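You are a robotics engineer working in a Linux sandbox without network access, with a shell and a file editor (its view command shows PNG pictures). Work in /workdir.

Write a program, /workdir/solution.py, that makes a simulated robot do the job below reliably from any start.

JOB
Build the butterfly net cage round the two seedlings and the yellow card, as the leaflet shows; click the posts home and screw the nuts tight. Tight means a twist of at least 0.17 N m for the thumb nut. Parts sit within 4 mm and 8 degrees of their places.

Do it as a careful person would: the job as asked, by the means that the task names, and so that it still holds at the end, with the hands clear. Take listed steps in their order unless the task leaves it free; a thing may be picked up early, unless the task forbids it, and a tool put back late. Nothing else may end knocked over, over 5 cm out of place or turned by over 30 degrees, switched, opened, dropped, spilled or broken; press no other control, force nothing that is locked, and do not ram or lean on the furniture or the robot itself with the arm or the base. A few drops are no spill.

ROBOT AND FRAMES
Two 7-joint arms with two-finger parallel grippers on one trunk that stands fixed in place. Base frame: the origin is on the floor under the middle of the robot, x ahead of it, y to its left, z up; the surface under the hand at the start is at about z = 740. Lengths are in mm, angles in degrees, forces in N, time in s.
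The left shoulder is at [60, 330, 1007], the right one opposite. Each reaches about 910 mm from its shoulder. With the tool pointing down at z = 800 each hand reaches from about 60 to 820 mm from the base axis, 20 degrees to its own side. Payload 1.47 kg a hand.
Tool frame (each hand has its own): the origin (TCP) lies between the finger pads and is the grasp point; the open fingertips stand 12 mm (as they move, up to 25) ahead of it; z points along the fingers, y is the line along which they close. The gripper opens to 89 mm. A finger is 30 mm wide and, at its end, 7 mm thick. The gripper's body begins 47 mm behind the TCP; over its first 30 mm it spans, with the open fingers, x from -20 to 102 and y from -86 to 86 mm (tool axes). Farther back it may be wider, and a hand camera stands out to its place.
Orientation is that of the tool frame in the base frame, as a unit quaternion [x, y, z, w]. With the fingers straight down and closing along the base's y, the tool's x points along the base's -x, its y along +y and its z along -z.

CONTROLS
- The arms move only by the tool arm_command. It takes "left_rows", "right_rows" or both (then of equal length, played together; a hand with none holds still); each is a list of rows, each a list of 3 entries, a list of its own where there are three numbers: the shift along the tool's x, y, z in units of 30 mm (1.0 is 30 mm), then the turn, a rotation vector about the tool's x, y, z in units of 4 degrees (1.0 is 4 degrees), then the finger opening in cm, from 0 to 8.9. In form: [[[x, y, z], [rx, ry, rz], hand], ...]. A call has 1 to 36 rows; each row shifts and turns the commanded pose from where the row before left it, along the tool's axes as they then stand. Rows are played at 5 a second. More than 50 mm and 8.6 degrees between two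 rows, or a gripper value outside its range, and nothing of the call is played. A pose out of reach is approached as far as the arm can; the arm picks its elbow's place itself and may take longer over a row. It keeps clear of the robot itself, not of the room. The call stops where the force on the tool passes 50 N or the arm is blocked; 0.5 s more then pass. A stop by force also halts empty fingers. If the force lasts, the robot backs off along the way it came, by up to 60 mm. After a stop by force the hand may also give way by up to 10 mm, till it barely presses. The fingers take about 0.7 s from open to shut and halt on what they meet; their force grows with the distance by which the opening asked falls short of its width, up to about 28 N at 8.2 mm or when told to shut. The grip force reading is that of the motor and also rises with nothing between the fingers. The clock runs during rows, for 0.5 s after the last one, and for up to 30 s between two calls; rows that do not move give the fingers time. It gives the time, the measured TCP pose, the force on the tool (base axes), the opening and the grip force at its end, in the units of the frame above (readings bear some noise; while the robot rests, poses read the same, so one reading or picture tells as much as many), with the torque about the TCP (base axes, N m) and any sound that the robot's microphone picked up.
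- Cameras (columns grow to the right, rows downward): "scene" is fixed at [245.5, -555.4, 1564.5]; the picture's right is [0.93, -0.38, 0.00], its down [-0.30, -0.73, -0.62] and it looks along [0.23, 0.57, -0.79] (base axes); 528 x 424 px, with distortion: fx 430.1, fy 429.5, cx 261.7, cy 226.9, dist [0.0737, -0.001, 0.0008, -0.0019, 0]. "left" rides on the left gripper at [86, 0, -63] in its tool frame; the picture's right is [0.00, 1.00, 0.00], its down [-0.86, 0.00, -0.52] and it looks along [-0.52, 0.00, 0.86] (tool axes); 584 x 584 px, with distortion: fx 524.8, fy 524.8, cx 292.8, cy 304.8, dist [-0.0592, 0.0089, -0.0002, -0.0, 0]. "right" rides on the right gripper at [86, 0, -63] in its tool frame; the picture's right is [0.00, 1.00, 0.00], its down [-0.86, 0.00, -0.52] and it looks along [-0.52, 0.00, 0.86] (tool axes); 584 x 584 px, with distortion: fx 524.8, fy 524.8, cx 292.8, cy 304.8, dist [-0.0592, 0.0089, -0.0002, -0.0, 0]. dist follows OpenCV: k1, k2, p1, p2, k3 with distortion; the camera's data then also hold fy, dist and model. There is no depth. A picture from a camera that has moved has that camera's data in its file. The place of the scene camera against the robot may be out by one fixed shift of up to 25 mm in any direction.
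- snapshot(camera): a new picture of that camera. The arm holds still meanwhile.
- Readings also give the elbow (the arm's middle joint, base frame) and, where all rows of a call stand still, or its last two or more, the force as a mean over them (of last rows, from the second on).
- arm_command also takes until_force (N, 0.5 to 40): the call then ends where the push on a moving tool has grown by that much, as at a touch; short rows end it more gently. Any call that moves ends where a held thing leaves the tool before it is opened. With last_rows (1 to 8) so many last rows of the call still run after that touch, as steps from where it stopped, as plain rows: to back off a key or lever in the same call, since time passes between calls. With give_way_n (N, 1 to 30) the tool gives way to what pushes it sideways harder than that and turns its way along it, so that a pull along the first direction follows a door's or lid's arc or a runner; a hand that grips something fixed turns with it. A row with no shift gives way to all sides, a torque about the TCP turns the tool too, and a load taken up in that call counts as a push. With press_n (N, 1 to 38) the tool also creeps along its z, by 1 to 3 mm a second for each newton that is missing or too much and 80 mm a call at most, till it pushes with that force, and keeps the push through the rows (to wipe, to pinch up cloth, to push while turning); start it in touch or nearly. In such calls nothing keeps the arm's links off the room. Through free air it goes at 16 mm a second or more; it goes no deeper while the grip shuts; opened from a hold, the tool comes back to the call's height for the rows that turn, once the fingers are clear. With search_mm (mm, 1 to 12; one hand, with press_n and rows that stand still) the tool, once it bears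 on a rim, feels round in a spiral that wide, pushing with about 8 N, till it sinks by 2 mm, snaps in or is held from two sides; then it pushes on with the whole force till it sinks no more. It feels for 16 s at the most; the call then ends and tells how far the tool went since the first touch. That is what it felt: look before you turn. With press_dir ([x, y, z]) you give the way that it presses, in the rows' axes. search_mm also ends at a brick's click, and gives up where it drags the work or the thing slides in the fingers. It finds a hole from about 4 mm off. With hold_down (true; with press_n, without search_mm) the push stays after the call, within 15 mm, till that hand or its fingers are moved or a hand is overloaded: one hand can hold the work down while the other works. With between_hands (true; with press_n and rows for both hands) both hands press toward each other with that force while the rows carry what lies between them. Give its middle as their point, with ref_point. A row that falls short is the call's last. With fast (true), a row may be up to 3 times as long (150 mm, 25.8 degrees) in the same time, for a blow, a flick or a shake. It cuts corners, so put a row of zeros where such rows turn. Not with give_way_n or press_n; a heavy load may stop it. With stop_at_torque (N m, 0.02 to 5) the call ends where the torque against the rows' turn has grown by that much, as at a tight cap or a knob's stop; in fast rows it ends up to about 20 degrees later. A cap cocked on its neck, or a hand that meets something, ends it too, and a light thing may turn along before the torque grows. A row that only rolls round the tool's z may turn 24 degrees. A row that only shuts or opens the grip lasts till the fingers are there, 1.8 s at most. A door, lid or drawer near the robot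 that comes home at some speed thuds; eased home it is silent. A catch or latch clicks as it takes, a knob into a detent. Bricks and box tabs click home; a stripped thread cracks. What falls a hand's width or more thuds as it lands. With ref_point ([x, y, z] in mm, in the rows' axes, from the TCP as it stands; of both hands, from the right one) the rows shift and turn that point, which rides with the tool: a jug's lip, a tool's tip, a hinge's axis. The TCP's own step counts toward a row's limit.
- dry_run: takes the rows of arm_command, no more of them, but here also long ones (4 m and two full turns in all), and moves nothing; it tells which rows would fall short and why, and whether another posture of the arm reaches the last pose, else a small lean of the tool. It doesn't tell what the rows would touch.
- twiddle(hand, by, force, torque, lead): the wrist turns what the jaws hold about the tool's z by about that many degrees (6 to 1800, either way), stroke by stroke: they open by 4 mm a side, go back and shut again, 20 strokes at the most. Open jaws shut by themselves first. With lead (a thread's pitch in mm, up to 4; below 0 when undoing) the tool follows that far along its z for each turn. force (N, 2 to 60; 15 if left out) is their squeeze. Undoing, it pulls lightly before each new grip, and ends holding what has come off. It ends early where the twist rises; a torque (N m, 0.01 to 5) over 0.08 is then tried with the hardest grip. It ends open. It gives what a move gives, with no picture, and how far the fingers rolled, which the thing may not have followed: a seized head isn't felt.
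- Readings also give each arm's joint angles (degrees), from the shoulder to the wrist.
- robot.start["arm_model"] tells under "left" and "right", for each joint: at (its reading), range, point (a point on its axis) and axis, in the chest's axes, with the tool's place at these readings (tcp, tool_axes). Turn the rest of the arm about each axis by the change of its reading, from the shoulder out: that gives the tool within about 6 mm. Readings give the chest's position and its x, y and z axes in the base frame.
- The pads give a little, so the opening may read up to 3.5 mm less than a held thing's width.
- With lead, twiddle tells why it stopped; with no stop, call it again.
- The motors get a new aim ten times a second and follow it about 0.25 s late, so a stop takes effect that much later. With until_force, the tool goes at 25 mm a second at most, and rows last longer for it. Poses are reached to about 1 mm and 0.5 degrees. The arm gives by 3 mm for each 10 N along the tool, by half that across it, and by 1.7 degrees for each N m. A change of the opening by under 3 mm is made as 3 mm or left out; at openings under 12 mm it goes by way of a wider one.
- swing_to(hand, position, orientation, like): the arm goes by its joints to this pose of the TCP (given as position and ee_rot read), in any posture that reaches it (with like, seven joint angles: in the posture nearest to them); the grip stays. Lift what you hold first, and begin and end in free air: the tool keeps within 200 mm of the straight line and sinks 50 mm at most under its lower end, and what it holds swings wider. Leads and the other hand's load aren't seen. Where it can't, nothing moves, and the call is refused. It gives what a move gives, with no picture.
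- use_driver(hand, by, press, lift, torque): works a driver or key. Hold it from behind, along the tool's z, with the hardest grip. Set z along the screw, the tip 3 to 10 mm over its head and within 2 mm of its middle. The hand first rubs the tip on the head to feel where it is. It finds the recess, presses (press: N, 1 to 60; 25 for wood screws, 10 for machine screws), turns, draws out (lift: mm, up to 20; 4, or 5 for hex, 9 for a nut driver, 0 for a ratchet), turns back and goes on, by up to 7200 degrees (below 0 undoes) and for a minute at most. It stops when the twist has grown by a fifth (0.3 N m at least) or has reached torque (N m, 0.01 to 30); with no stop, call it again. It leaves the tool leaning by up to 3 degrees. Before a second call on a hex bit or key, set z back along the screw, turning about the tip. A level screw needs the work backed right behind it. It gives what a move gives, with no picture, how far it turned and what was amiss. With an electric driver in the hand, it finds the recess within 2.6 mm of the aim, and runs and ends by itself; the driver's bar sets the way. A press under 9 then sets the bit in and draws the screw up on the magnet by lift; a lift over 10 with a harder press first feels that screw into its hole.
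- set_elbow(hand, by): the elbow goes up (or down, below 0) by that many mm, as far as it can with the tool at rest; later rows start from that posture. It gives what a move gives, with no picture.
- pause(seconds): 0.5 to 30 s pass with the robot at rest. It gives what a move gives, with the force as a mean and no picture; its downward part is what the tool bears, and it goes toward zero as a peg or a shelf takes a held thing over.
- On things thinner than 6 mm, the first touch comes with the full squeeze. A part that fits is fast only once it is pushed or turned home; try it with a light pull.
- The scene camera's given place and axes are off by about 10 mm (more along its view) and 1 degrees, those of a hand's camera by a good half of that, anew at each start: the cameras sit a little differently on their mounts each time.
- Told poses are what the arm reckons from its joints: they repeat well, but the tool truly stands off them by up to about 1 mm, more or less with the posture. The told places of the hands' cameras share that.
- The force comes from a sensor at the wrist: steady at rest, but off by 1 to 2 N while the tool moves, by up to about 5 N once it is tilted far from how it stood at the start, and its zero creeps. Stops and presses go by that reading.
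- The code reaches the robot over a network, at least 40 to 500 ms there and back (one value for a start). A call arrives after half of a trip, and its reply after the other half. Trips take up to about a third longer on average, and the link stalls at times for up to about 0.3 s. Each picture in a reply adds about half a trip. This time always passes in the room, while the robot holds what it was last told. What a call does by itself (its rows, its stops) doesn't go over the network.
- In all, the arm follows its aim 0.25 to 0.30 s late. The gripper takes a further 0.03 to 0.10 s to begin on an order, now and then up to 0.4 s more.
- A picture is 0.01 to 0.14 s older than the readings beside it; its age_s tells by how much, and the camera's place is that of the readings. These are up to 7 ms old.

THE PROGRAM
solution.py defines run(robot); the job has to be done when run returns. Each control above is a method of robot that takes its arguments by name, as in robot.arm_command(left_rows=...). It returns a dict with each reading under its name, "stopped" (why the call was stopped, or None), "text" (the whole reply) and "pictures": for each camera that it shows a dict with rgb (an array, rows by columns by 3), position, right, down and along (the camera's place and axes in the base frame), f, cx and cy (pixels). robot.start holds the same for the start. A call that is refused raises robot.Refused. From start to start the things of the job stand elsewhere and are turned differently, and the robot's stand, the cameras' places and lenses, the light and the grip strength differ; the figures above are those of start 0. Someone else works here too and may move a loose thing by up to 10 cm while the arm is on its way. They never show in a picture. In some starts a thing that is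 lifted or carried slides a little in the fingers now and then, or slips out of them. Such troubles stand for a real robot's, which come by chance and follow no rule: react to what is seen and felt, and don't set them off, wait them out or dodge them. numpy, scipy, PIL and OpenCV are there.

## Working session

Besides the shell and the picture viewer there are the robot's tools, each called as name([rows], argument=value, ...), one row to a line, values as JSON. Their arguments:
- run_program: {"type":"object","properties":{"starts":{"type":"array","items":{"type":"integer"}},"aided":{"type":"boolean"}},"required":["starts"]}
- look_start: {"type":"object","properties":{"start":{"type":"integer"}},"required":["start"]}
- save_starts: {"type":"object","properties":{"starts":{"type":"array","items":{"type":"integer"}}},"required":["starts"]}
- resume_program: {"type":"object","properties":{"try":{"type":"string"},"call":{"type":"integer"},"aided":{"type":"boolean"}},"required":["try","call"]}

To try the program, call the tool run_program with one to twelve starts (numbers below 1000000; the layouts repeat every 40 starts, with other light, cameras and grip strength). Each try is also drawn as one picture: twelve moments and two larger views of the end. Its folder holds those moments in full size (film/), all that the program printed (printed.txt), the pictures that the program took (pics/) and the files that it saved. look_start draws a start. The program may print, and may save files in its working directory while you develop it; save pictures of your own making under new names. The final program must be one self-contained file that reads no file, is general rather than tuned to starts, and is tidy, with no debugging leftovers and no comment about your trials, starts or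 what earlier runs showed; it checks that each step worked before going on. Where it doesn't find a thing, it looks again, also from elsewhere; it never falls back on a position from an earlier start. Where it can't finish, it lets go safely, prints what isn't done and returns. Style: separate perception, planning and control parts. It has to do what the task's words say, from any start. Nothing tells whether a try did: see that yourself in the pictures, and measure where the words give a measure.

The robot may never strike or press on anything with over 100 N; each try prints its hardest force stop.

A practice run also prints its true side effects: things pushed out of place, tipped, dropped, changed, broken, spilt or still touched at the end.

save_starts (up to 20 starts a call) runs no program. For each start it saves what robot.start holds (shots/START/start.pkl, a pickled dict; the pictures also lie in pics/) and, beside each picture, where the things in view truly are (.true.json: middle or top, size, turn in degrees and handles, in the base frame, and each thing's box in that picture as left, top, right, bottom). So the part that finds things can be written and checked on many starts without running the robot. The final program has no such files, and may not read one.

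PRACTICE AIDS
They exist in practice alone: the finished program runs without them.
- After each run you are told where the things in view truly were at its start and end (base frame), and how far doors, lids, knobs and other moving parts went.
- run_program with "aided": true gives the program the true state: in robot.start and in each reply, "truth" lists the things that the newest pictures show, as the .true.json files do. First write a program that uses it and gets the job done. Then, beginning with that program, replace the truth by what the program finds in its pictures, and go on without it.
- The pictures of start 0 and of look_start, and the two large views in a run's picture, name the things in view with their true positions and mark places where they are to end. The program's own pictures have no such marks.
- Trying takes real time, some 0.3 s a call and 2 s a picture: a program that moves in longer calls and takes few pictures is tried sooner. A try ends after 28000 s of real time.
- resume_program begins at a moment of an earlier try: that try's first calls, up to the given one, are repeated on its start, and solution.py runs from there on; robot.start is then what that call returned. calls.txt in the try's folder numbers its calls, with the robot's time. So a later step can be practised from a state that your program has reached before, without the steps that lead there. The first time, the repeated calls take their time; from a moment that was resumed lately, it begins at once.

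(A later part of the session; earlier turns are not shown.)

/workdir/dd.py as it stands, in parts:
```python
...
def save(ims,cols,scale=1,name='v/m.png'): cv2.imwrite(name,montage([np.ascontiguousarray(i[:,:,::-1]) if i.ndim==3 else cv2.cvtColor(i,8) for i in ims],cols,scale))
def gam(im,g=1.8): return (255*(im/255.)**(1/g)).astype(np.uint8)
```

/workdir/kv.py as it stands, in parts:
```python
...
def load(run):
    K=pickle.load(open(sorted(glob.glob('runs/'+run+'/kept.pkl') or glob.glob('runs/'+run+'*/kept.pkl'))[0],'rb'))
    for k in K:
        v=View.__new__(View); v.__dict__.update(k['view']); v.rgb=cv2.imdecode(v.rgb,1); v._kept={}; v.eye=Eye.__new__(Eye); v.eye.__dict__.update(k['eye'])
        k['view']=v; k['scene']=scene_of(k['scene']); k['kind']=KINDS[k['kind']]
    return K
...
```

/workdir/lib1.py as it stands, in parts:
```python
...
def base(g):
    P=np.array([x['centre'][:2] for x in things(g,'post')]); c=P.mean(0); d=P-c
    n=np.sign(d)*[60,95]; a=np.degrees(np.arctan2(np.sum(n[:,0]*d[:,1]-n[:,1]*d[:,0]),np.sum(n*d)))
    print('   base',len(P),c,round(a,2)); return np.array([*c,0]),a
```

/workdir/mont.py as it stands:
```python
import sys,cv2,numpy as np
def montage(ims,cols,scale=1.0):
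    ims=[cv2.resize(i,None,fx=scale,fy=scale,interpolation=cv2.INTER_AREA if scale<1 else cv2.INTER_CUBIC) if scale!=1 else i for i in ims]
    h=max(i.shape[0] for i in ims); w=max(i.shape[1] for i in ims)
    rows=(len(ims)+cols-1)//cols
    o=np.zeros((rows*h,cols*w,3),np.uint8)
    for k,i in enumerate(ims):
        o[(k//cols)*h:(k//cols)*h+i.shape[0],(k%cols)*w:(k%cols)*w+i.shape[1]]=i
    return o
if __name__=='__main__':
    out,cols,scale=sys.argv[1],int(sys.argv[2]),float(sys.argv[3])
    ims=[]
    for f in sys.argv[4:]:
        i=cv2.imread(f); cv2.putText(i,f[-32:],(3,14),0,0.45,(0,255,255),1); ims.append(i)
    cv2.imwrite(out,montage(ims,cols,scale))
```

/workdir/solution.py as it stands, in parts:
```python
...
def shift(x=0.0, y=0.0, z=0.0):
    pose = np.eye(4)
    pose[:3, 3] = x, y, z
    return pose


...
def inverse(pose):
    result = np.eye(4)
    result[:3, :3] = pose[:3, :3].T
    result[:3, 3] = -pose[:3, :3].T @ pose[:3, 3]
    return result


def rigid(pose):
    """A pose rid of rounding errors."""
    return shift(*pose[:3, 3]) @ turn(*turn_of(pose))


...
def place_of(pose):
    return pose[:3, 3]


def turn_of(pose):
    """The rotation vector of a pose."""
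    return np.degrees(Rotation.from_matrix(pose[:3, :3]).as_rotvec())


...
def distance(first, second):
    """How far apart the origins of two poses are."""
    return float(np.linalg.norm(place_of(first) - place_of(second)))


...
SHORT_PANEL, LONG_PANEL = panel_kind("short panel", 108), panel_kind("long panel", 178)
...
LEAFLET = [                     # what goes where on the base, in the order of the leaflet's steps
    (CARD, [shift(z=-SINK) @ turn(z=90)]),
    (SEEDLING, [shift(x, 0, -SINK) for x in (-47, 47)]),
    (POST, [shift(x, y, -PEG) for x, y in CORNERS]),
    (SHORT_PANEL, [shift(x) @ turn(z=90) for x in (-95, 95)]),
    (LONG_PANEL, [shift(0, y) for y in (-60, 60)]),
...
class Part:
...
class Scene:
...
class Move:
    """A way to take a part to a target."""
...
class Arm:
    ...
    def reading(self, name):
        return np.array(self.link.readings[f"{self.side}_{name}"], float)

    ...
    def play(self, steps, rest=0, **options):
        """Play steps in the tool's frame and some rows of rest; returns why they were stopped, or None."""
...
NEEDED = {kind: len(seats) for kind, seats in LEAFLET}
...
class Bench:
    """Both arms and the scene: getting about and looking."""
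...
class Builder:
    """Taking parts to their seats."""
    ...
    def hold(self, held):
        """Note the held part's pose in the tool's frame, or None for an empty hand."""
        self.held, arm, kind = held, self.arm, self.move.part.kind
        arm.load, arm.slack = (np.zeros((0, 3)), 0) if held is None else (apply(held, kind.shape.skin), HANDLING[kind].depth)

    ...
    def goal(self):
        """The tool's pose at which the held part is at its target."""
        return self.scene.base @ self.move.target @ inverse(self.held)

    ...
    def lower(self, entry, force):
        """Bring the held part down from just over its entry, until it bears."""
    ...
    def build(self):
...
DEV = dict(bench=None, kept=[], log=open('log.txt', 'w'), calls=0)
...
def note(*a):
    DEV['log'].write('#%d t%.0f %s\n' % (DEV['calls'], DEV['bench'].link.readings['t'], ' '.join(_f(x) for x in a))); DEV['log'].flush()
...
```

```bash
cd /workdir; cat src/b_kit.py src/c_0scene.py
```

```text
# ======================================================================================
# The kit: shapes of the parts and of the hand, and the parts' seats on the base
# ======================================================================================

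def oblong(length, width, x=0.0, y=0.0):
    return np.array([[1, 1], [-1, 1], [-1, -1], [1, -1]]) * [length / 2, width / 2] + [x, y]


def circle(diameter, x=0.0, y=0.0, sides=20):
    angles = np.arange(sides) * 2 * np.pi / sides
    return np.column_stack([np.cos(angles), np.sin(angles)]) * diameter / 2 + [x, y]


def level(ring, z):
    return np.column_stack([ring, np.full(len(ring), float(z))])


class Solid:
    """A convex prism or frustum along z. One without a tint is in the way, but hides nothing."""

    def __init__(self, ring, low, high, tint=None, top_ring=None):
        self.tint = tint
        self.bottom, self.top = level(ring, low), level(ring if top_ring is None else top_ring, high)
        self.corners = np.vstack([self.bottom, self.top])
        self.sides = unit(np.cross(np.roll(self.bottom, -1, 0) - self.bottom, self.top - self.bottom))
        self.planes = np.vstack([np.column_stack([self.sides, -np.sum(self.sides * self.bottom, 1)]),
                                 [0, 0, 1, -high], [0, 0, -1, low]])

    def skin(self, spacing):
        """Points all over the surface."""
        def between(first, second):
            count = int(np.ceil(np.linalg.norm(first - second, axis=-1).max() / spacing)) + 1
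            return np.linspace(first, second, count).reshape(-1, 3)

        faces = []
        for i in range(len(self.sides)):
            count = int(np.ceil(max(np.linalg.norm(ring[i - 1] - ring[i])
                                    for ring in (self.bottom, self.top)) / spacing)) + 1
            low, high = (np.linspace(ring[i - 1], ring[i], count) for ring in (self.bottom, self.top))
            faces += [between(low, high), between(low, self.bottom.mean(0) + 0 * low),
                      between(high, self.top.mean(0) + 0 * high)]
        points = np.vstack(faces)
        return points[np.unique(np.round(points / (0.5 * spacing)), axis=0, return_index=True)[1]]


class Shape:
    """Solids, and edge points that can be found in pictures.

    An edge point shows when just one of its two faces looks at the camera. Its tint names the
    mix of colours that is higher on the inner side of the edge.
    """

    def __init__(self, spacing=4.0):
        self.spacing = spacing
        self.solids = []
        self.edges = np.zeros((0, 5, 3))      # point, tangent, outward, first face, second face
        self.tints = np.zeros(0, dtype=object)
        self.owners = np.zeros(0, dtype=int)

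    @cached_property
    def box(self):
        corners = np.vstack([solid.corners for solid in self.solids])
        low, high = corners.min(0), corners.max(0)
        return Solid(oblong(*(high - low)[:2], *(high + low)[:2] / 2), low[2], high[2])

    @cached_property
    def skin(self):
        return np.vstack([solid.skin(3.0 if np.ptp(solid.corners, axis=0).max() < 50 else 7.0)
                          for solid in self.solids])

    def add_edge(self, start, end, outward, tint, faces=(UP, -UP), owner=-1, trim=1.0):
        start, end = np.asarray(start, float), np.asarray(end, float)
        length = np.linalg.norm(end - start)
        count = max(1, int(round(length / self.spacing)))
        trim = min(trim, length / 4)
        tangent = (end - start) / length
        steps = trim + (np.arange(count) + 0.5) / count * (length - 2 * trim)
        rows = [[start + step * tangent, tangent, outward, *faces] for step in steps]
        self.edges = np.concatenate([self.edges, np.array(rows, float)])
        self.tints = np.concatenate([self.tints, [tint] * count])
        self.owners = np.concatenate([self.owners, [owner] * count])

    def add_solid(self, ring, low, high, tint=None, top_ring=None, outline=""):
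        """Outline says which of the solid's edges are looked for: sides, top, bottom."""
        solid = Solid(ring, low, high, tint, top_ring)
        for i, side in enumerate(solid.sides):
            j = (i + 1) % len(solid.sides)
            for name, start, end, other in (("sides", solid.bottom[j], solid.top[j], solid.sides[j]),
                                            ("top", solid.top[i], solid.top[j], UP),
                                            ("bottom", solid.bottom[i], solid.bottom[j], -UP)):
                if name in outline:
                    self.add_edge(start, end, side + other, tint, (side, other), len(self.solids))
        self.solids.append(solid)
        return self

    def add_patch(self, ring, z, tint, trim=1.0):
        """A hole or a spot of another colour on a level face."""
        points = level(ring, z)
        for start, end in zip(points, np.roll(points, -1, 0)):
            self.add_edge(start, end, unit(np.cross(end - start, UP)), tint, trim=trim)
        return self

    def add_cross_edges(self, length, width, z, tint, outward=1, faces=lambda end: (end, -UP)):
        """Short edges across both ends of a sheet, with points enough to count."""
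        for x, y in itertools.product((-length / 2, length / 2), np.linspace(-0.25, 0.25, 4) * width):
            end = np.array([np.sign(x), 0, 0])
            self.add_edge((x, y - 0.1, z), (x, y + 0.1, z), outward * end - 0.2 * UP, tint, faces(end))
        return self

    def add_strip(self, length, width, z, tint):
        """The narrow top of a sheet."""
        return self.add_cross_edges(length, width, z, tint, faces=lambda end: (UP, -UP)).add_patch(oblong(length, width), z, tint)


ALL_EDGES = "sides top bottom"
CORNERS = [(x, y) for x in (-95.0, 95.0) for y in (-60.0, 60.0)]
BASE_HEIGHT, BOARD_HEIGHT = 18.0, 10.0
SINK = 13.0                       # depth of the slot and the recesses
PEG, POST_BODY, STUD = 11.5, 100.0, 15.5
CARD_HEIGHT, POT_HEIGHT, PANEL_HEIGHT, ROOF_PLATE, KNOB_TOP, NUT_HEIGHT = 78.0, 47.0, 99.0, 4.0, 25.0, 15.0


def base_shape():
    """Origin in the middle of the top face, x along the long side. Parts have theirs at the foot."""
    shape = Shape(4.0).add_solid(oblong(230, 160), -BASE_HEIGHT, 0, "dark")
    top = level(oblong(230, 160), 0)
    for start, end in zip(top, np.roll(top, -1, 0)):
        side = unit(np.cross(end - start, UP))
        shape.add_edge(start, end, side, "dark", (UP, side), 0, trim=10)
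        shape.add_edge(start, end, side, "light", (UP, 0.15 * UP - side), 0, trim=10)
    shape.spacing = 3.0
    for x, y in CORNERS:
        shape.add_patch(oblong(14.4, 14.4, x, y), 0, "dark")
    for x in (-47, 47):
        shape.add_patch(circle(40.7, x, sides=36), 0, "dark")
    return shape.add_patch(oblong(3.9, 46), 0, "dark")


def card_shape(held=False):
    shape = Shape(3.0).add_solid(oblong(45, 3), 4.8, CARD_HEIGHT, "yellow", outline="sides")
    shape.add_solid(oblong(37, 3), 0, 4.8, "yellow", oblong(45, 3)).add_cross_edges(45, 3, 4.8, "yellow")
    if held:
        return shape.add_cross_edges(45, 3, CARD_HEIGHT, "white")
    return shape.add_strip(45, 3, CARD_HEIGHT, "bright")


def seedling_shape():
    shape = Shape(3.0)
    shape.add_solid(circle(34, sides=36), 0, POT_HEIGHT - 4, "clay", circle(48, sides=36), "sides bottom")
    shape.add_solid(circle(51, sides=36), POT_HEIGHT - 4, POT_HEIGHT, "clay", outline="top bottom")
    return shape.add_solid(circle(30, sides=12), 60, 88, None, circle(58, sides=12))


def post_shape():
    shape = Shape(3.0).add_solid(oblong(13.6, 13.6), 0, PEG, "green", outline="sides bottom")
    shape.add_solid(oblong(11, 11), PEG, PEG + POST_BODY, "green")
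    for x, y in oblong(13.8, 13.8):
        shape.add_solid(oblong(8.2, 8.2, x, y), PEG, PEG + POST_BODY, "green", outline=ALL_EDGES)
    return shape.add_solid(circle(6, sides=12), PEG + POST_BODY, PEG + POST_BODY + STUD, "dark")


def panel_shape(length):
    shape = Shape(4.0).add_solid(oblong(length, 4), 0, PANEL_HEIGHT - 8, "white")
    shape.add_solid(oblong(length, 4), PANEL_HEIGHT - 8, PANEL_HEIGHT, "white", oblong(length - 5, 4))
    return shape.add_strip(length - 5, 4, PANEL_HEIGHT, "white")


def held_panel_shape(length):
    """A panel as the hand that holds it sees it: edge on, with the seams of its frame."""
    shape = Shape(4.0).add_solid(oblong(length, 4), 4, PANEL_HEIGHT - 8, "white", outline="sides")
    shape.add_solid(oblong(length, 4), PANEL_HEIGHT - 8, PANEL_HEIGHT, "white", oblong(length - 5, 4), "sides")
    shape.add_patch(oblong(length - 5, 4), PANEL_HEIGHT, "white").add_cross_edges(length, 4, 4, "white")
    for outward in (1, -1):
        shape.add_cross_edges(length - 22.2 + 0.4 * outward, 4, PANEL_HEIGHT, "dark", outward, lambda end: (UP, -UP))
    return shape


def roof_shape():
    shape = Shape(5.0).add_solid(oblong(218, 148), 0, ROOF_PLATE, "white")
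    shape.add_patch(oblong(218, 148), ROOF_PLATE, "white", trim=8)
    for x in (-45.9, 45.9):
        shape.add_patch(oblong(73.3, 95.4, x), ROOF_PLATE, "dark")
    for x, y in CORNERS:
        shape.add_patch(circle(7.5, x, y, sides=10), ROOF_PLATE, "dark")
    return shape.add_solid(circle(24.6), KNOB_TOP - 12, KNOB_TOP, "green", outline="sides top")


def nut_shape():
    shape = Shape(2.0).add_solid(circle(14.6), 0, 4, "dark", outline="sides bottom")
    shape.add_solid(circle(24.3, sides=30), 4, NUT_HEIGHT, "dark", outline=ALL_EDGES)
    for z in (0, NUT_HEIGHT):
        shape.add_patch(circle(6.3, sides=12), z, "dark")
    return shape


def block(ring, low, high):
    return Shape().add_solid(ring, low, high, "dark")


@dataclass(frozen=True, eq=False)
class Look:
    """How a part that stands or lies in some way looks from above."""
    mark: str                   # the colour that gives it away,
    outline: np.ndarray         # the area that has this colour
    height: float               # and that area's height over the ground
    period: float               # the least turn that leaves the outline the same; 0 if round
    poses: tuple                # the part's possible poses, from the ground under the outline
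    hole: np.ndarray = None


@dataclass(frozen=True, eq=False)
class Kind:
    name: str
    shape: Shape
    period: float               # the least turn about its axis that leaves it the same; 0 if round
    middle: float               # the height of its middle
    looks: tuple
    holder: Shape = None        # what it stands in before it is used
    held_shape: Shape = None    # its shape from close by, if more of it shows then


def tumbled(middle, height, tilts):
    """Poses of a part that is tilted in any direction, with its middle at a height."""
    return tuple(shift(z=height) @ turn(z=yaw) @ turn(y=tilt) @ shift(z=-middle)
                 for tilt in tilts for yaw in range(0, 360, 30 if 0 < tilt < 180 else 360))


def panel_kind(name, length):
    look = Look("white", oblong(length - 5, 4), PANEL_HEIGHT, 180, (shift(),))
    return Kind(name, panel_shape(length), 180, 50, (look,), block(oblong(length + 8, 12), 0, 22),
                held_panel_shape(length))


BASE = Kind("base", base_shape(), 180, 0, (Look("wood", oblong(230, 160), BASE_HEIGHT, 180, (shift(z=BASE_HEIGHT),)),))
CARD = Kind("yellow card", card_shape(), 180, 39,
            (Look("yellow", oblong(45, 4), 55, 180, (shift(),)),), block(oblong(53, 11), 0, 22), card_shape(held=True))
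SEEDLING = Kind("seedling", seedling_shape(), 0, 26, (
    Look("clay", circle(52), POT_HEIGHT, 0, (shift(),), circle(44)),
    Look("clay", np.array([[23, 25], [-23, 17], [-23, -17], [23, -25]]), 22, 360,
         (shift(2, 0, 21) @ turn(y=80) @ shift(z=-26),))))
POST = Kind("corner post", post_shape(), 90, 62,
            (Look("green", oblong(22, 22), PEG + POST_BODY, 90, (shift(z=1),)),), block(oblong(25, 25), -1, 15))
SHORT_PANEL, LONG_PANEL = panel_kind("short panel", 108), panel_kind("long panel", 178)
ROOF = Kind("roof", roof_shape(), 180, 2, (Look("white", oblong(218, 148), 12, 180, (shift(z=8), shift()), oblong(165, 95)),),
            block(oblong(12, 174, 68), -8, 0).add_solid(oblong(12, 174, -68), -8, 0, "dark"))
NUT = Kind("thumb nut", nut_shape(), 0, 9,
           (Look("grey", circle(23), 11, 0, (shift(), *tumbled(9, 10, (25, 55, 90, 135, 180)))),))

LEAFLET = [                     # what goes where on the base, in the order of the leaflet's steps
    (CARD, [shift(z=-SINK) @ turn(z=90)]),
    (SEEDLING, [shift(x, 0, -SINK) for x in (-47, 47)]),
    (POST, [shift(x, y, -PEG) for x, y in CORNERS]),
    (SHORT_PANEL, [shift(x) @ turn(z=90) for x in (-95, 95)]),
    (LONG_PANEL, [shift(0, y) for y in (-60, 60)]),
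    (ROOF, [shift(z=POST_BODY)]),
    (NUT, [shift(x, y, POST_BODY + ROOF_PLATE) for x, y in CORNERS]),
]


def tip_depth(opening):
    """How far the fingertips stand ahead of the TCP."""
    return np.sqrt(55.0 ** 2 - (opening / 2 - 9) ** 2) - 29.6


@lru_cache(maxsize=None)
def hand_shape(opening):
    """The hand in the tool's frame, at an opening in whole mm."""
    shape, tip = Shape(), tip_depth(opening)
    for side in (1, -1):
        def across(length, inner, outer):
            return oblong(length, outer - inner, 0, side * (opening + inner + outer) / 2)

        shape.add_solid(across(32, 0, 7), tip - 4, tip, "dark", across(26, 0, 7))
        shape.add_solid(across(32, 0, 7), tip - 48, tip - 4, "dark")
        shape.add_solid(across(15, 7, 15), tip - 48, tip - 9, "dark")
        shape.add_solid(across(36, 0, 43), tip - 72, tip - 42, "dark", across(32, 0, 20))
    shape.add_solid(oblong(36, 86 + opening), -77, -47)
    shape.add_solid(oblong(70, 94), -220, -47)
    shape.add_solid(oblong(70, 60, 68), -100, -47)
    return shape.add_solid(oblong(24, 60, -42), -125, -78)


def finger_outline(opening):
    """The edges of half-open fingers that the hand's own camera sees."""
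    shape = Shape(1.0)
    for side in (1, -1):
        def point(x, y, z):
            return x, side * (opening / 2 + y), tip_depth(opening) + z

        shape.add_edge(point(15.45, 2, -2.2), point(15.45, 6.6, -2.2), UP, "dark", trim=0.5)
        shape.add_edge(point(15.95, 6.91, -6.66), point(15.95, 6.91, -17.66), (0, side, 0), "dark")
        shape.add_edge(point(5.5, 10.9, -9.31), point(5.5, 13.1, -9.31), UP, "dark", trim=0.5)
        shape.add_edge(point(7.23, 14.13, -14.66), point(7.23, 14.13, -32.66), (0, side, 0), "dark")
    return shape


# ======================================================================================
# The scene: what is known of the things on the table
# ======================================================================================

CELL, MAP_CORNER, MAP_SIZE = 2.0, np.array([100.0, -750.0]), (460, 760)     # maps are seen from above


def cells(points):
    """Column and row of points on a map."""
    return (np.asarray(points)[..., :2] - MAP_CORNER) / CELL


def blank_map(value=0.0):
    return np.full(MAP_SIZE[::-1], value, np.float32)


def paint(chart, points, value):
    cv2.fillConvexPoly(chart, cv2.convexHull(np.int32(np.round(cells(points) * 16))), float(value), shift=4)


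def inside(corners, point):
    """How far inside an outline a point lies, seen from above."""
    return cv2.pointPolygonTest(np.float32(corners[:, :2]), (float(point[0]), float(point[1])), True)


def disc(radius):
    size = 2 * int(round(radius / CELL)) + 1
    return cv2.getStructuringElement(cv2.MORPH_ELLIPSE, (size, size))


@dataclass(eq=False)
class Part:
    kind: Kind
    pose: np.ndarray

    @property
    def middle(self):
        return apply(self.pose, [0, 0, self.kind.middle])


@dataclass
class Scene:
    base: np.ndarray
    board: np.ndarray = None                        # the corners of its top
    holders: list = field(default_factory=list)     # (shape, pose)
    loose: list = field(default_factory=list)       # parts that are still to be used
    built: list = field(default_factory=list)       # (kind, seat on the base)

    @property
    def board_height(self):
        return self.board[0, 2]

    def cage_top(self):
        """The corners of the level on the cage that a part can lie on."""
        if any(kind is ROOF for kind, _ in self.built):
            return apply(self.base, level(oblong(218, 148), POST_BODY + ROOF_PLATE))
        return apply(self.base, level(oblong(230, 160), 0))

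    def ground(self, point):
        if inside(self.cage_top(), point) > 0:
            return self.cage_top()[0, 2]
        return self.board_height - (BOARD_HEIGHT if inside(self.board, point) < 0 else 0)

    def cage(self):
        return [(BASE.shape, self.base)] + [(kind.shape, self.base @ seat) for kind, seat in self.built]

    def around_cage(self, without=None):
        return self.holders + [(part.kind.shape, part.pose) for part in self.loose if part is not without]

    def things(self, without=None):
        return self.cage() + self.around_cage(without)

    def free_levels(self, margin):
        """The heights at which parts may lie, each with a map of where: round the cage and on it."""
        around, on_cage = blank_map(), blank_map()
        paint(around, self.board, 1)
        around = cv2.dilate(around, disc(margin))
        paint(on_cage, self.cage_top(), 1)
        for chart, height in ((around, self.board_height), (on_cage, self.cage_top()[0, 2])):
            for shape, pose in replace(self, holders=[]).things():
                for corners in (apply(pose, solid.corners) for solid in shape.solids if solid.tint):
                    if chart is around or corners[:, 2].max() > height + 9:
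                        paint(chart, corners, 0)
            yield height, chart
```

```bash
cd /workdir; cat src/d_locate.py src/d_mfind.py; tail -60 runs/028_start45/log.txt
```

```text
@dataclass
class Fit:
    """How well shapes lie on the edges in some views after they were moved."""
    move: np.ndarray
    matched: float
    looked_for: float
    weakest: float              # the share that is matched of the edges that run in the worst direction

    @property
    def share(self):
        return self.matched / max(self.looked_for, 1)

    @property
    def score(self):
        return (self.share + self.weakest) / 2


def fit_shapes(members, views, frame, spread, others=(), reaches=(6, 4, 3, 2)):
    """Move (shape, pose) members as one onto their edges; spread is given in a frame's axes."""
    cameras, frame = [inverse(view.camera) for view in views], rigid(frame)
    pairs = []
    for view, camera in zip(views, cameras):
        around = [*members, *others, (hand_shape(round(view.opening)), view.tool)]
        around = [(shape, camera @ pose) for shape, pose in around]
        pairs += [(view, shape, around[:i] + around[i + 1:]) for i, (shape, _) in enumerate(members)]

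    def move(values):
        return frame @ nudge(values[:6]) @ inverse(frame)

    def seen_at(values):
        moved = move(values)
        return [turn(*aim, 0) @ camera @ moved @ pose
                for camera, aim in zip(cameras, values[6:].reshape(-1, 2)) for _, pose in members]

    aims = [AIM_ERROR if len(views) > 1 else 0] * 2 * len(views)
    values, traces, misses = adjust(pairs, seen_at, [*spread, *aims], reaches=reaches)
    weights = np.concatenate([trace.weight for trace in traces])
    LAST.update(traces=traces, misses=misses, seen=seen_at(values), values=values)  # dev
    matched = weights * (np.abs(misses) < 1.2)
    facing = (np.vstack([trace.across for trace in traces]) @ circle(2, sides=24).T) ** 4
    return Fit(move(values), matched.sum(), weights.sum(), np.min((matched @ facing + 1) / (weights @ facing + 2)))


def likeliest(shape, views, poses, offsets, count):
    """Of all poses moved by all offsets, those whose edges meet the most contrast."""
    scored = []
    for pose in poses:
        total, number = np.zeros(len(offsets)), 0
        for view in views:
            camera = inverse(view.camera)
            trace = Trace(view, shape, camera @ pose, [(hand_shape(round(view.opening)), camera @ view.tool)])
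            if len(trace.points):
                pixels = view.project(apply(pose, trace.points)[:, None, :] + offsets)
                total += trace.contrast(pixels, max(2.0, view.focal[0] / np.linalg.norm(place_of(camera @ pose))))
                number += trace.weight.sum()
        scored.append((total.max() / (number + 10), shift(*offsets[total.argmax()]) @ pose))
    return [pose for _, pose in sorted(scored, key=lambda entry: -entry[0])[:count]]


def grid(x, y, z, step=2.0):
    """Offsets within so many mm along each axis."""
    return np.array(list(itertools.product(*(step * np.arange(-(r // step), r // step + 1) for r in (x, y, z)))))


def mount_by_fingers(view):
    """The nudge of a camera on its hand that puts the half-open fingers where a view shows them."""
    outline, told = finger_outline(view.opening), view.eye.told_mount
    trace, tries = Trace(view, outline, inverse(told)), []
    for z in range(-24, 25, 3):
        offsets = grid(16, 16, 0, 0.5) + z * UP
        contrast = trace.contrast(view.pixels(apply(inverse(told), trace.points)[:, None, :] - offsets), 3)
        tries.append(adjust([(view, outline, [])], lambda values: [inverse(told @ nudge(values))],
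                            [10, 10, 20, 0, 0, 1], [*offsets[contrast.argmax()], 0, 0, 0], (8, 6, 4, 3)))
    return max(tries, key=lambda result: np.sum(np.abs(result[2]) < 1))[0]


def calibrate(views, base):
    """Find a camera's true place on its hand from views of the base; the first shows half-open fingers.

    Returns the place, the base's pose and whether the fingers' and the base's edges agree with them.
    """
    told = views[0].eye.told_mount

    def seen_at(values):
        mount, moved = told @ nudge(values[:6]), base @ nudge(values[6:12])
        cameras = [view.tool @ nudge(error) @ mount for view, error in zip(views, values[12:].reshape(-1, 6))]
        return [inverse(mount)] + [inverse(camera) @ moved for camera in cameras]

    values = mount_by_fingers(views[0])
    pairs = [(views[0], finger_outline(views[0].opening), [])]
    pairs += [(view, BASE.shape, [(hand_shape(round(view.opening)), inverse(told @ nudge(values)))]) for view in views]
    spread = [10, 10, 20, 1, 1, 1, 10, 10, 10, 0.05, 0.05, 3] + [0.7, 0.7, 0.7, 0.05, 0.05, 0.05] * len(views)
    values = np.concatenate([values, np.zeros(len(spread) - 6)])
    values, traces, misses = adjust(pairs, seen_at, spread, values, (20, 14, 9, 6, 4, 3, 2))
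    fingers, *others = np.split(np.abs(misses) < 1, np.cumsum([len(trace.points) for trace in traces])[:-1])
    LAST.update(shares=(np.mean(fingers), min(map(np.mean, others))))  # dev
    return told @ nudge(values[:6]), base @ nudge(values[6:12]), np.mean(fingers) > 0.8 and min(map(np.mean, others)) > 0.55


def top_view(views, mark, z):
    """A colour mark on the level z, seen from above: its mean over the views that show a place."""
    columns, rows = np.meshgrid(*map(np.arange, MAP_SIZE))
    points = level(np.column_stack([columns.ravel(), rows.ravel()]) * CELL + MAP_CORNER, z)
    total, count = blank_map(), blank_map()
    for view in views:
        pixels, unhidden = view.project(points).reshape(*total.shape, 2), view.unhidden()
        total += sample(view.marked(mark) * unhidden, pixels)
        count += sample(unhidden, pixels)
    return total / np.maximum(count, 0.5)


def spots(chart, look, count, least):
    """Level poses at which a look's outline fits the marks on a map best."""
    reach = int(np.linalg.norm(look.outline, axis=1).max() / CELL) + 6
    best, yaws = blank_map(-1), blank_map()
    for yaw in np.arange(0, max(look.period, 1), np.clip(150 / reach, 3, 12)):
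        def filled(ring):
            points = apply(turn(z=yaw), level(ring, 0))[:, :2] / CELL + reach
            return cv2.fillConvexPoly(np.zeros((2 * reach + 1,) * 2, np.float32), np.int32(points * 16), 1, shift=4)

        inside = filled(look.outline) - (0 if look.hole is None else filled(look.hole))
        around = cv2.dilate(inside, disc(8)) - cv2.dilate(inside, disc(2))
        score = cv2.filter2D(chart, -1, inside / inside.sum() - around / around.sum())
        yaws[score > best] = yaw
        best = np.maximum(best, score)
    for _ in range(count):
        _, score, _, (column, row) = cv2.minMaxLoc(best)
        if score < least:
            return
        spot = shift(*(MAP_CORNER + CELL * np.array([column, row]))) @ turn(z=yaws[row, column])
        paint(best, apply(spot, level(look.outline * 1.6 + 5 * np.sign(look.outline), 0)), -1)
        yield spot, score


def views_of(point, views, count=3):
    """The nearest views that show a point."""
    def shows(view):
        pixel = view.project(point)
        return view.shows(pixel, 15) and sample(view.unhidden(), pixel) > 0.5

    return sorted(filter(shows, views), key=lambda view: np.linalg.norm(place_of(view.camera) - point))[:count]


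def fit_part(part, views, scene, guess, reaches=(5, 3, 2)):
    """Fit a loose part near a guess. An upright one keeps its height and stays upright."""
    free = tilt_of(guess) > 1 and len(views) > 1
    spread = [4, 4, 4 * free, 10 * free, 10 * free, 6 * bool(part.kind.period or free)]
    middle = apply(guess, [0, 0, part.kind.middle])
    fit = fit_shapes([(part.kind.shape, guess)], views, shift(*middle), spread, scene.things(part), reaches)
    return fit.move @ guess, fit


def levelled(kind, pose):
    """A round part that is tilted, turned about its axis so that its y axis is level."""
    if kind.period or tilt_of(pose) < 1:
        return pose
    return pose @ turn(z=heading(-pose[2, :2]))


def best_pose(part, views, scene, guesses, within=10):
    """The best fit of a part near any of some poses. An upright one wins where they are close."""
    results = []
    for upright in (True, False):
        poses = [pose for pose in guesses if (tilt_of(pose) < 1) == upright]
        offsets = grid(within, within, 0 if upright or len(views) < 2 else 4)
        for guess in likeliest(part.kind.shape, views, poses, offsets, 2 if upright else 5):
            pose, fit = fit_part(part, views, scene, guess)
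            results.append((fit.share + 0.04 * upright, levelled(part.kind, pose), fit))
        if results and max(result[0] for result in results) > 0.95:
            break
    return max(results, key=lambda result: result[0])[1:]


def find_parts(kind, views, scene, count, strayed=False):
    """Up to so many parts of a kind that are not in the scene yet. A strayed one may be anywhere."""
    levels = list(scene.free_levels(220 if strayed else 75))
    found = []
    for (height, free), look in itertools.product(levels if strayed and kind is NUT else levels[:1], kind.looks):
        chart = top_view(views, look.mark, height + look.height) * free
        for spot, score in spots(chart, look, 2 * count + 3, 0.2):
            spot[2, 3] = scene.ground(place_of(spot))
            part = Part(kind, spot @ look.poses[0])
            near = views_of(part.middle, views)
            if near:
                part.pose, fit = best_pose(part, near, scene, [spot @ pose for pose in look.poses])
                if DEBUG: print("   ", kind.name, part.middle, round(tilt_of(part.pose)), len(near), round(fit.matched), round(fit.share, 2), round(score,2))  # dev
                if fit.share > 0.6 and fit.matched > 20:
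                    found.append((fit.share + 0.4 * score, part))
    parts = []
    for _, part in sorted(found, key=lambda entry: -entry[0]):
        if all(np.linalg.norm(part.middle - other.middle) > 15 for other in parts):
            parts.append(part)
    return parts[:count]


def find_base(view, table_height):
    """The base's rough pose, or None. Its colour tells the camera's colour cast."""
    look = BASE.looks[0]
    chart = top_view([view], look.mark, table_height + BOARD_HEIGHT + look.height)
    patch = level(np.array([(x, y) for x in range(-100, 101, 10) for y in (-40, -30, 30, 40)]), 0)
    for spot, _ in spots(chart, look, 4, 0.05):
        guess = shift(z=table_height + BOARD_HEIGHT) @ spot @ look.poses[0]
        view.eye.white = np.maximum(np.median(sample(view.rgb, view.project(apply(guess, patch))), 0), 1) / BASE_COLOUR
        fit = fit_shapes([(BASE.shape, guess)], [view], guess, [10, 10, 20, 0, 0, 4], reaches=(12, 8, 5, 3, 2))
        if fit.share > 0.6 and fit.matched > 200:
            return fit.move @ guess
    return None


def find_board(views, base):
    """The corners of the top of the board that the base stands on."""
    z = base[2, 3] - BASE_HEIGHT
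    chart = cv2.morphologyEx(np.uint8(top_view(views, "board", z) > 0.45), cv2.MORPH_OPEN, disc(6))
    paint(chart, apply(base, level(oblong(250, 180), 0)), 1)
    labels = cv2.connectedComponents(chart)[1]
    column, row = np.int32(cells(place_of(base)))
    points = np.argwhere(labels == labels[row, column])[:, ::-1]
    return level(cv2.boxPoints(cv2.minAreaRect(np.float32(points))) * CELL + MAP_CORNER, z)
#287 t440    reply arm_command snap stopped in row 21 (left hand): the force on the tool changed by as much as was asked; the commanded pose now lies on the row's line, as far along as the tool got
#287 t440 pushed -0.31 [-1.6  1.3  1.6] 1
#294 t448 cage [0.88 0.77/169] [ 0.8 -0.5  0. ] 0.18
#294 t448 seated corner post [0.86 0.73/34] [ 0.1  0.1 -0.3] [ 0.2 -0.  -0.3]
#295 t448 take corner post left 0.40 [ 529.8 -169.7  835.3] 89.43 [ 0. -0.  0.]
#300 t457 examined corner post [0.62 0.49/30] [-1.1 -3.5  0. ] [ 0.   0.  -0.6]
#310 t471 examined twice corner post [0.76 0.09/57] [-1.1 -0.2  0. ] 0.00
#321 t489 gripped 22.10 [-0.5  0.  -0.2] [ 0.1 -0.2  0.6] [ 29.  57.  33.  60. -29.  70. -31.]
#326 t497 held [1.00 0.87/25] [-0.   0.6 -0.1] [0.4 0.  0. ] 22.10
#326 t497 cage [0.69 0.38/64] [-0.8  2.5  0.2] -0.01
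#334 t511 lowered 11.56 [-0.5 -0.1 -0.4] [ 0.4 -0.2 11.6]
#335 t515    reply arm_command snap stopped in row 2 (left hand): it sank and bears again, or is held from two sides; the commanded pose is now the measured one
#335 t515 searched -5.44 [-1.   0.1 -5.4]
#342 t524 cage [0.76 0.64/116] [-2.   0.1  0.2] -0.35
#342 t524 seated corner post [1.00 0.88/37] [-0.1  0.3 -0.5] [0.5 0.1 0.5]
#344 t530 take corner post right 0.20 [ 529.8 -234.5  835.3] -179.98 [ 0. -0.  0.]
#349 t537 examined corner post [1.00 0.87/43] [ 0.1 -0.1  0. ] [ 0.   0.  -0.1]
#362 t554 gripped 22.10 [-0.3 -0.2 -0.6] [-0.2  0.  -0.4] [ 46.  15. -35. 125.  12.  43.   3.]
#367 t561 held [1.00 0.87/22] [-1.2  0.1  0.2] [0.1 0.9 0. ] 22.10
#367 t561 cage [0.91 0.80/84] [ 0.1  0.3 -0.1] 0.14
#375 t576 lowered 0.82 [-0.6 -0.3  0.2] [0.2 0.2 0.8]
#376 t581    reply arm_command snap stopped in row 21 (right hand): the force on the tool changed by as much as was asked; the commanded pose now lies on the row's line, as far along as the tool got
#376 t581 pushed -3.98 [-2.2 -0.9  1.4] 1
#383 t589 cage [0.94 0.92/192] [ 1.2  0.5 -0.1] 0.02
#383 t589 seated corner post [1.00 0.91/43] [ 0.1  0.1 -0.8] [ 0.1 -0.   0.1]
#385 t599 swung right [-18.5 -33.8  -1.1 117.1  -0.7  96.6   0.4]
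#386 t599 take short panel left 1.40 [ 614.6 -106.3  837.5] 89.98 [-8.  0.  0.]
#391 t608 examined short panel [1.00 0.90/59] [-0.5  0.1  0. ] [ 0.  0. -0.]
#403 t627 gripped 3.60 [-0.5 -0.3  0.1] [0.3 0.2 0.3] [ 25.  54.  20.  62. -11.  62. -49.]
#408 t635 held [0.97 0.85/31] [ 0.  -0.1 -0.4] [-0.  -0.2  0. ] 3.60
#408 t635 cage [0.79 0.64/122] [-0.5 -0.3  0.1] -0.07
#416 t652 lowered 15.35 [-1.4 -0.4 -0.4] [ 0.6  0.7 15.4]
#423 t660 cage [0.81 0.67/183] [ 0.1  0.3 -0.2] -0.12
#423 t660 seated short panel [0.78 0.74/39] [ 0.  -0.1  0.1] [ 0.1 -0.  -0. ]
#425 t666 take short panel right 1.70 [ 669.6 -102.   837.8] -89.95 [15.  0. -0.]
#430 t675 examined short panel [1.00 0.91/59] [-0.1 -0.4  0. ] [ 0.  0. -0.]
#439 t690 gripped 3.60 [-0.4 -0.2 -0.2] [0.1 0.2 0.2] [  6.  41.  13.  84.   7.  52. -78.]
#444 t699 held [0.97 0.85/30] [-0.   0.1 -0.1] [ 0.1  0.1 -0. ] 3.60
#444 t699 cage [0.97 0.93/202] [ 1.   0.  -0.5] 0.05
#451 t714 lowered 16.86 [-0.7 -0.1 -0.3] [ 0.4  0.1 16.9]
#458 t722 cage [0.93 0.89/224] [0.  0.1 0.5] -0.01
#458 t722 seated short panel [1.00 0.90/59] [-0.2  0.1 -0.8] [-0.3  0.  -0.1]
#460 t730 take long panel left 4.40 [724.6 -79.4 839.8] 90.02 [-38.  -0.   0.]
#465 t741 examined long panel [1.00 0.85/77] [-0.8 -0.7  0. ] [0. 0. 0.]
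#480 t763 gripped 4.00 [-0.2  0.  -0.5] [0.2 0.1 0.1] [ 22.  67.   4.  43.  36.  59. -83.]
#485 t771 held [1.00 0.50/43] [ 0.8 -0.2 -0.7] [ 0.1 -0.6  0.2] 4.00
#485 t771 cage [0.91 0.84/180] [-0.2 -0.7 -0. ] -0.00
#488 t779 lowered 106.27 [-0.7  0.8  0.3] [  0.6   2.1 106.3]
#489 t788 searched 54.57 [ 0.3 10.5 54.6]
#490 t792 lowered 8.37
#497 t802 cage [0.84 0.68/221] [ 0.  -0.7 -0.1] -0.11
#497 t802 seated long panel [0.54 0.08/51] [0.  0.7 0. ] [-1.2  0.  -1.9]
#502 t809 cage [0.83 0.60/185] [-0.5  0.7 -0.1] -0.03
#502 t809 seated long panel [0.29 0.17/27] [-0.4  0.3  0.6] [-0.5 -0.5 -0.5]
#544 t888 swung left [-25.3 -29.9  -2.5 114.5  -1.2  95.5  -7.6]
#554 t905 found long panel [ 795.1 -175.8  799.5] 0
#554 t905 MISHAP the long panel has not stayed in its seat
#555 t913 MISHAP no long panel can be got at
#555 t913 MISHAP no long panel can be got at
#555 t913 MISHAP no long panel can be got at
```

```bash
cd /workdir; ls runs/028_start45; sed -n '480,495p' runs/028_start45/calls.txt | cut -c1-700; ls runs/028_start45/pics | tail -30
```

```text
calls.txt
film
film.png
kept.pkl
log.txt
pics
printed.txt
solution.py
480 763.3 s arm_command
481 763.6 s dry_run
482 765.5 s arm_command
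483 770.1 s arm_command
484 771.3 s arm_command
485 771.7 s snapshot
486 773.5 s arm_command
487 777.0 s arm_command
488 778.7 s arm_command
489 787.9 s arm_command
490 792.0 s arm_command
491 793.4 s arm_command
492 793.8 s dry_run
493 794.1 s dry_run
494 796.0 s arm_command
495 799.4 s arm_command
505_right.json
505_right.png
513_left.json
513_left.png
534_left.json
534_left.png
546_left.json
546_left.png
551_left.json
551_left.png
557_left.json
557_left.png
562_left.json
562_left.png
567_left.json
567_left.png
572_left.json
572_left.png
577_left.json
577_left.png
583_left.json
583_left.png
588_left.json
588_left.png
593_left.json
593_left.png
600_right.json
600_right.png
606_right.json
606_right.png
```

```bash
cd /workdir; cat kv.py; cat x_tw.py; cat dd.py; cat build.py
```

```text
from pl import *
import pl
KINDS={k.name:k for k in NEEDED}
def scene_of(s):
    return Scene(rigid(s['base']),s['board'],[(KINDS[n].holder,p) for n,p in s['holders']],[Part(KINDS[n],p) for n,p in s['loose']],[(KINDS[n],p) for n,p in s['built']])
def load(run):
    K=pickle.load(open(sorted(glob.glob('runs/'+run+'/kept.pkl') or glob.glob('runs/'+run+'*/kept.pkl'))[0],'rb'))
    for k in K:
        v=View.__new__(View); v.__dict__.update(k['view']); v.rgb=cv2.imdecode(v.rgb,1); v._kept={}; v.eye=Eye.__new__(Eye); v.eye.__dict__.update(k['eye'])
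        k['view']=v; k['scene']=scene_of(k['scene']); k['kind']=KINDS[k['kind']]
    return K
def shown(view,g=1.3,scale=1):
    im=cv2.resize(gam(view.rgb,g),None,fx=scale,fy=scale,interpolation=cv2.INTER_CUBIC); return mark(im,view,scale)
def mark(im,view,scale=1,good=(0,0,255)):
    k=0
    for T,seen in zip(LAST['traces'],LAST['seen']):
        m=LAST['misses'][k:k+len(T.points)]; k+=len(m)
        if T.view is view:
            for p,e in zip(T.project(seen),m): cv2.circle(im,tuple(np.int32(((p+.5)*scale-.5)*16)),24,good if abs(e)<1.2 else (255,0,255) if e<90 else (255,0,0),-1,cv2.LINE_AA,4)
    return im
def run(robot):
    link = Link(robot); link.readings['pictures'] = robot.snapshot(camera='left')['pictures']
    class B: pass
    B.link = link; DEV['bench'] = B
    def yaws():
        T = link.call('snapshot', camera='left')['truth']
        return [(t['name'][:9], t['yaw'], t['centre'][2]) for t in T if ('nut' in t['name'] and t['centre'][2] > 850) or 'roof' in t['name']]
    arm = Arm(link, 'left'); axis = place_of(arm.pose); arm.set_fingers(40); print(yaws())
    start = turned_about(axis, (0, 0, 141), arm.pose)
    s = Screwing(arm, axis, start, 144); arm.play(s.steps(-141, ROW_ROLL), rest=1, fast=True)
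    arm.settle(start, 1.3); rest = arm.twist(axis); arm.order = 0; arm.play([shift(), shift(z=0.7)])
    for k in range(14):
        arm.play(s.steps(10, 2.5), rest=0)
        print(round(s.turned()), round(arm.twist(axis) - rest, 2), arm.opening, yaws())
    arm.set_fingers(40); print(yaws()); arm.play(s.steps(-s.turned(), ROW_ROLL), rest=1, fast=True)
    arm.settle(start, 1.3); arm.order = 0; arm.play([shift(), shift(z=0.7)])
    print(arm.play(s.steps(140, 8), stop_at_torque=0.3), round(s.turned()), arm.twist(axis) - rest, yaws())
    arm.set_fingers(40); arm.play(s.steps(-s.turned() / 2, ROW_ROLL), rest=1, fast=True)
    for tq in (0.25, 0.4):
        r = link.call('twiddle', hand='left', by=180, force=28, torque=tq, lead=1.0)
        print([l for l in r['text'].splitlines() if not l.startswith(('left_', 'right_', 'chest', 'truth'))], yaws())
import pickle,glob,cv2,numpy as np
from mont import montage
RUNS=sorted(glob.glob('runs/01[78]_*'))
def data(r): return pickle.load(open(r+'/data.pkl','rb'))
def save(ims,cols,scale=1,name='v/m.png'): cv2.imwrite(name,montage([np.ascontiguousarray(i[:,:,::-1]) if i.ndim==3 else cv2.cvtColor(i,8) for i in ims],cols,scale))
def gam(im,g=1.8): return (255*(im/255.)**(1/g)).astype(np.uint8)
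import os,sys
src=''.join(open('src/'+f).read() for f in sorted(os.listdir('src')) if f[1]=='_')
if 'final' in sys.argv: src=''.join(l for l in src.splitlines(True) if not l.rstrip().endswith('# dev'))
else: src+=open('src/dev_tail.py').read()+''.join(open(a).read() for a in sys.argv[1:])
compile(src,'solution.py','exec'); open('solution.py','w').write(src); print(len(src.splitlines()),'lines')
```

```bash
cd /workdir; cat > t26.py <<'E'
from kv import *
from dd import *
K=load('028_start45')
ims=[]
for k in K:
    if k['call']>=485:
        print(k['tag'],k['call'],k['kind'].name, k['view'].tool.round(2)); ims.append(gam(k['view'].rgb,1.3))
        for t in k['truth']:
            if 'long' in t['name'] or 'base' in t['name'] or 'post' in t['name']: print('   ',t['name'],t.get('centre'),t.get('yaw'))
        print(k['scene'].base.round(3))
save(ims,3,1)
E
python3 t26.py
```

```text
hover 485 long panel [[  -0.01   -1.     -0.01  725.6 ]
 [  -0.79    0.01   -0.62  184.1 ]
 [   0.62    0.     -0.79 1019.9 ]
 [   0.      0.      0.      1.  ]]
    long net panel [779.0, -140.0, 799.0] -90.0
    long net panel [724.0, 125.0, 979.0] -90.0
    corner post [723.0, 38.0, 820.0] -91.0
    corner post [725.0, 228.0, 820.0] -1.0
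    corner post [605.0, 229.0, 820.0] 0.0
    corner post [603.0, 39.0, 820.0] -90.0
[[  0.01  -1.     0.   664.36]
 [  1.     0.01   0.   133.42]
 [ -0.     0.     1.   767.71]
 [  0.     0.     0.     1.  ]]
seated 497 long panel [[  -0.04   -1.     -0.01  722.8 ]
 [  -0.84    0.04   -0.54  180.6 ]
 [   0.54   -0.01   -0.84 1009.8 ]
 [   0.      0.      0.      1.  ]]
    long net panel [779.0, -140.0, 799.0] -90.0
    long net panel [721.0, 125.0, 863.0] -93.0
    corner post [723.0, 37.0, 820.0] -91.0
    corner post [725.0, 227.0, 820.0] -1.0
    corner post [605.0, 228.0, 820.0] 0.0
    corner post [603.0, 38.0, 820.0] -91.0
[[  0.01  -1.     0.   664.16]
 [  1.     0.01   0.   132.06]
 [ -0.     0.     1.   767.6 ]
 [  0.     0.     0.     1.  ]]
seated 502 long panel [[   0.82   -0.29    0.49  680.6 ]
 [  -0.25   -0.96   -0.15  141.5 ]
 [   0.51   -0.     -0.86 1010.  ]
 [   0.      0.      0.      1.  ]]
    long net panel [779.0, -140.0, 799.0] -90.0
    long net panel [721.0, 125.0, 863.0] -93.0
    corner post [723.0, 37.0, 820.0] -91.0
    corner post [725.0, 227.0, 820.0] -1.0
    corner post [605.0, 228.0, 820.0] 0.0
    corner post [603.0, 38.0, 820.0] -91.0
[[  0.01  -1.     0.   663.68]
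 [  1.     0.01   0.   132.73]
 [ -0.     0.     1.   767.5 ]
 [  0.     0.     0.     1.  ]]
```

View /workdir/v/m.png

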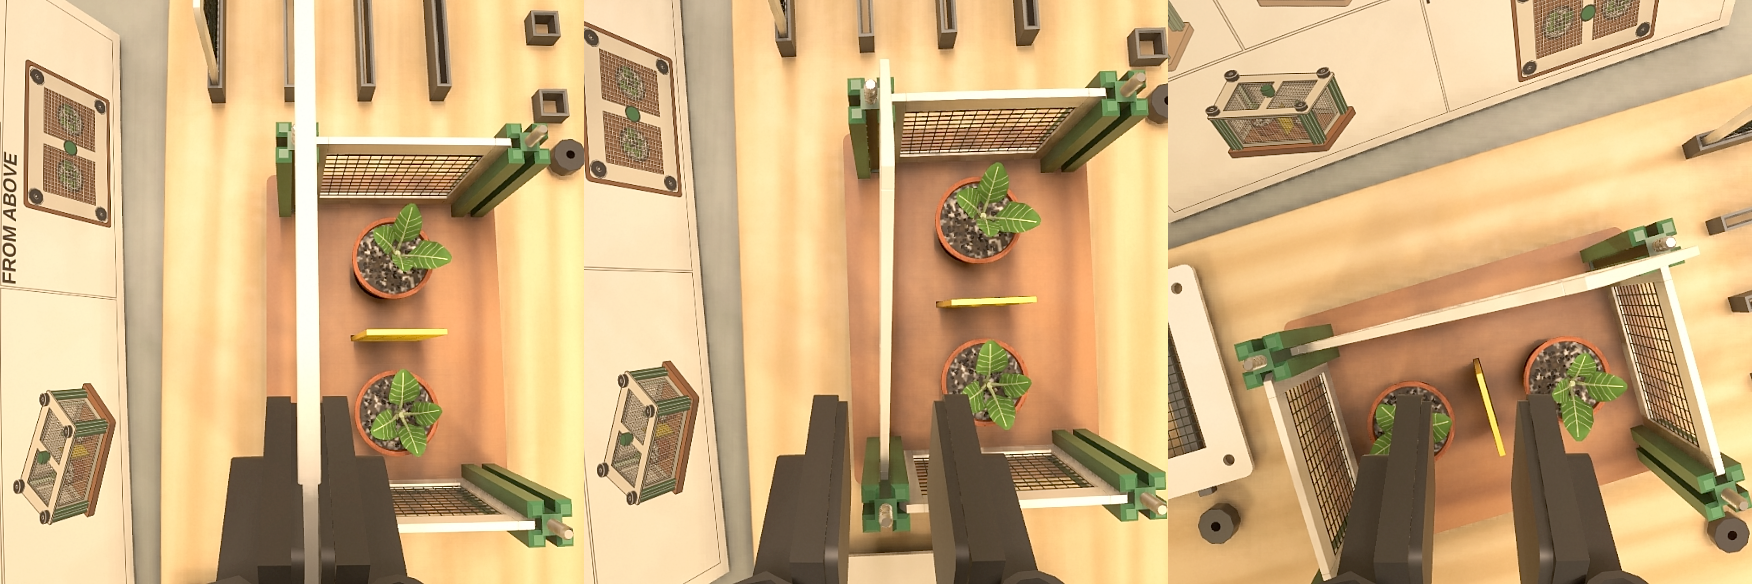

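```bash
cd /workdir; cat > mkres.py <<'E'
# python3 mkres.py RUN CALL body.py  -> solution.py that restores the state kept at CALL and runs body(bench, builder, K)
import sys,pickle,glob,base64,os,zlib
run,call,body=sys.argv[1],int(sys.argv[2]),sys.argv[3]
K=pickle.load(open(glob.glob('runs/'+run+'/kept.pkl')[0],'rb'))
k=[k for k in K if k['call']<=call][-1]; print(k['tag'],k['call'],k['kind'])
k=dict(k,view=None,truth=None,tool=k['view']['tool'])
tail='''
import base64,zlib
K=pickle.loads(zlib.decompress(base64.b64decode(%r)))
KINDS={k.name:k for k in NEEDED}
def restore(robot):
    start=dict(robot.start); start['pictures']={s:robot.snapshot(camera=s)['pictures'][s] for s in ('left','right')}
    class R:
        def __getattr__(self,n): return getattr(robot,n)
    r=R(); r.start=start
    bench=Bench(r); DEV['bench']=bench
    for s,a in bench.arms.items(): a.eye.__dict__.update(K['eyes'][s]); a.order=a.opening
    s=K['scene']
    bench.scene=Scene(rigid(s['base']),s['board'],[(KINDS[n].holder,p) for n,p in s['holders']],[Part(KINDS[n],p) for n,p in s['loose']],
        [(KINDS[n],min(dict(LEAFLET)[KINDS[n]],key=lambda q:distance(p,q))) for n,p in s['built']])
    return bench,Builder(bench)
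def run(robot):
    try: body(*restore(robot))
    except Exception:
        note(traceback.format_exc()); print(traceback.format_exc()[-700:])
    pickle.dump(DEV['kept'], open('kept.pkl', 'wb'))
'''%base64.b64encode(zlib.compress(pickle.dumps(k)))
open('/tmp/tail_res.py','w').write(tail)
os.system('python3 build.py /tmp/tail_res.py '+body)
E
cat > x_b1.py <<'E'
def body(bench, b):
    arm = bench.arms['left']; arm.order = 0
    kind = LONG_PANEL
    b.move = Move(0, 'left', Part(kind, shift()), shift(), inverse(K['held']), K['target'], 14); b.hold(K['held'])
    def show(tag):
        print(tag, (place_of(arm.pose) - place_of(b.goal())).round(1), turn_of(arm.pose @ inverse(b.goal())).round(1), arm.reading('force'), arm.reading('joint angles'))
    show('start')
    call = bench.link.call
    def spy(control, **a):
        r = call(control, **a)
        if control == 'arm_command':
            print('   ', len(a['left_rows']), {k: v for k, v in a.items() if k != 'left_rows'}, r['stopped'], [l for l in r['text'].splitlines() if not l.startswith(('left_', 'right_', 'chest', 'truth', 't:'))][:3]); show('   ->')
        return r
    bench.link.call = spy
    arm.play([], rest=3)
    b.lower(100, 6)
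    T = call('snapshot', camera='left')['truth']; print([(t['centre'], t['yaw']) for t in T if 'long' in t['name']])
E
python3 mkres.py 028_start45 485 x_b1.py
```

```text
2130 lines
hover 485 long panel
```

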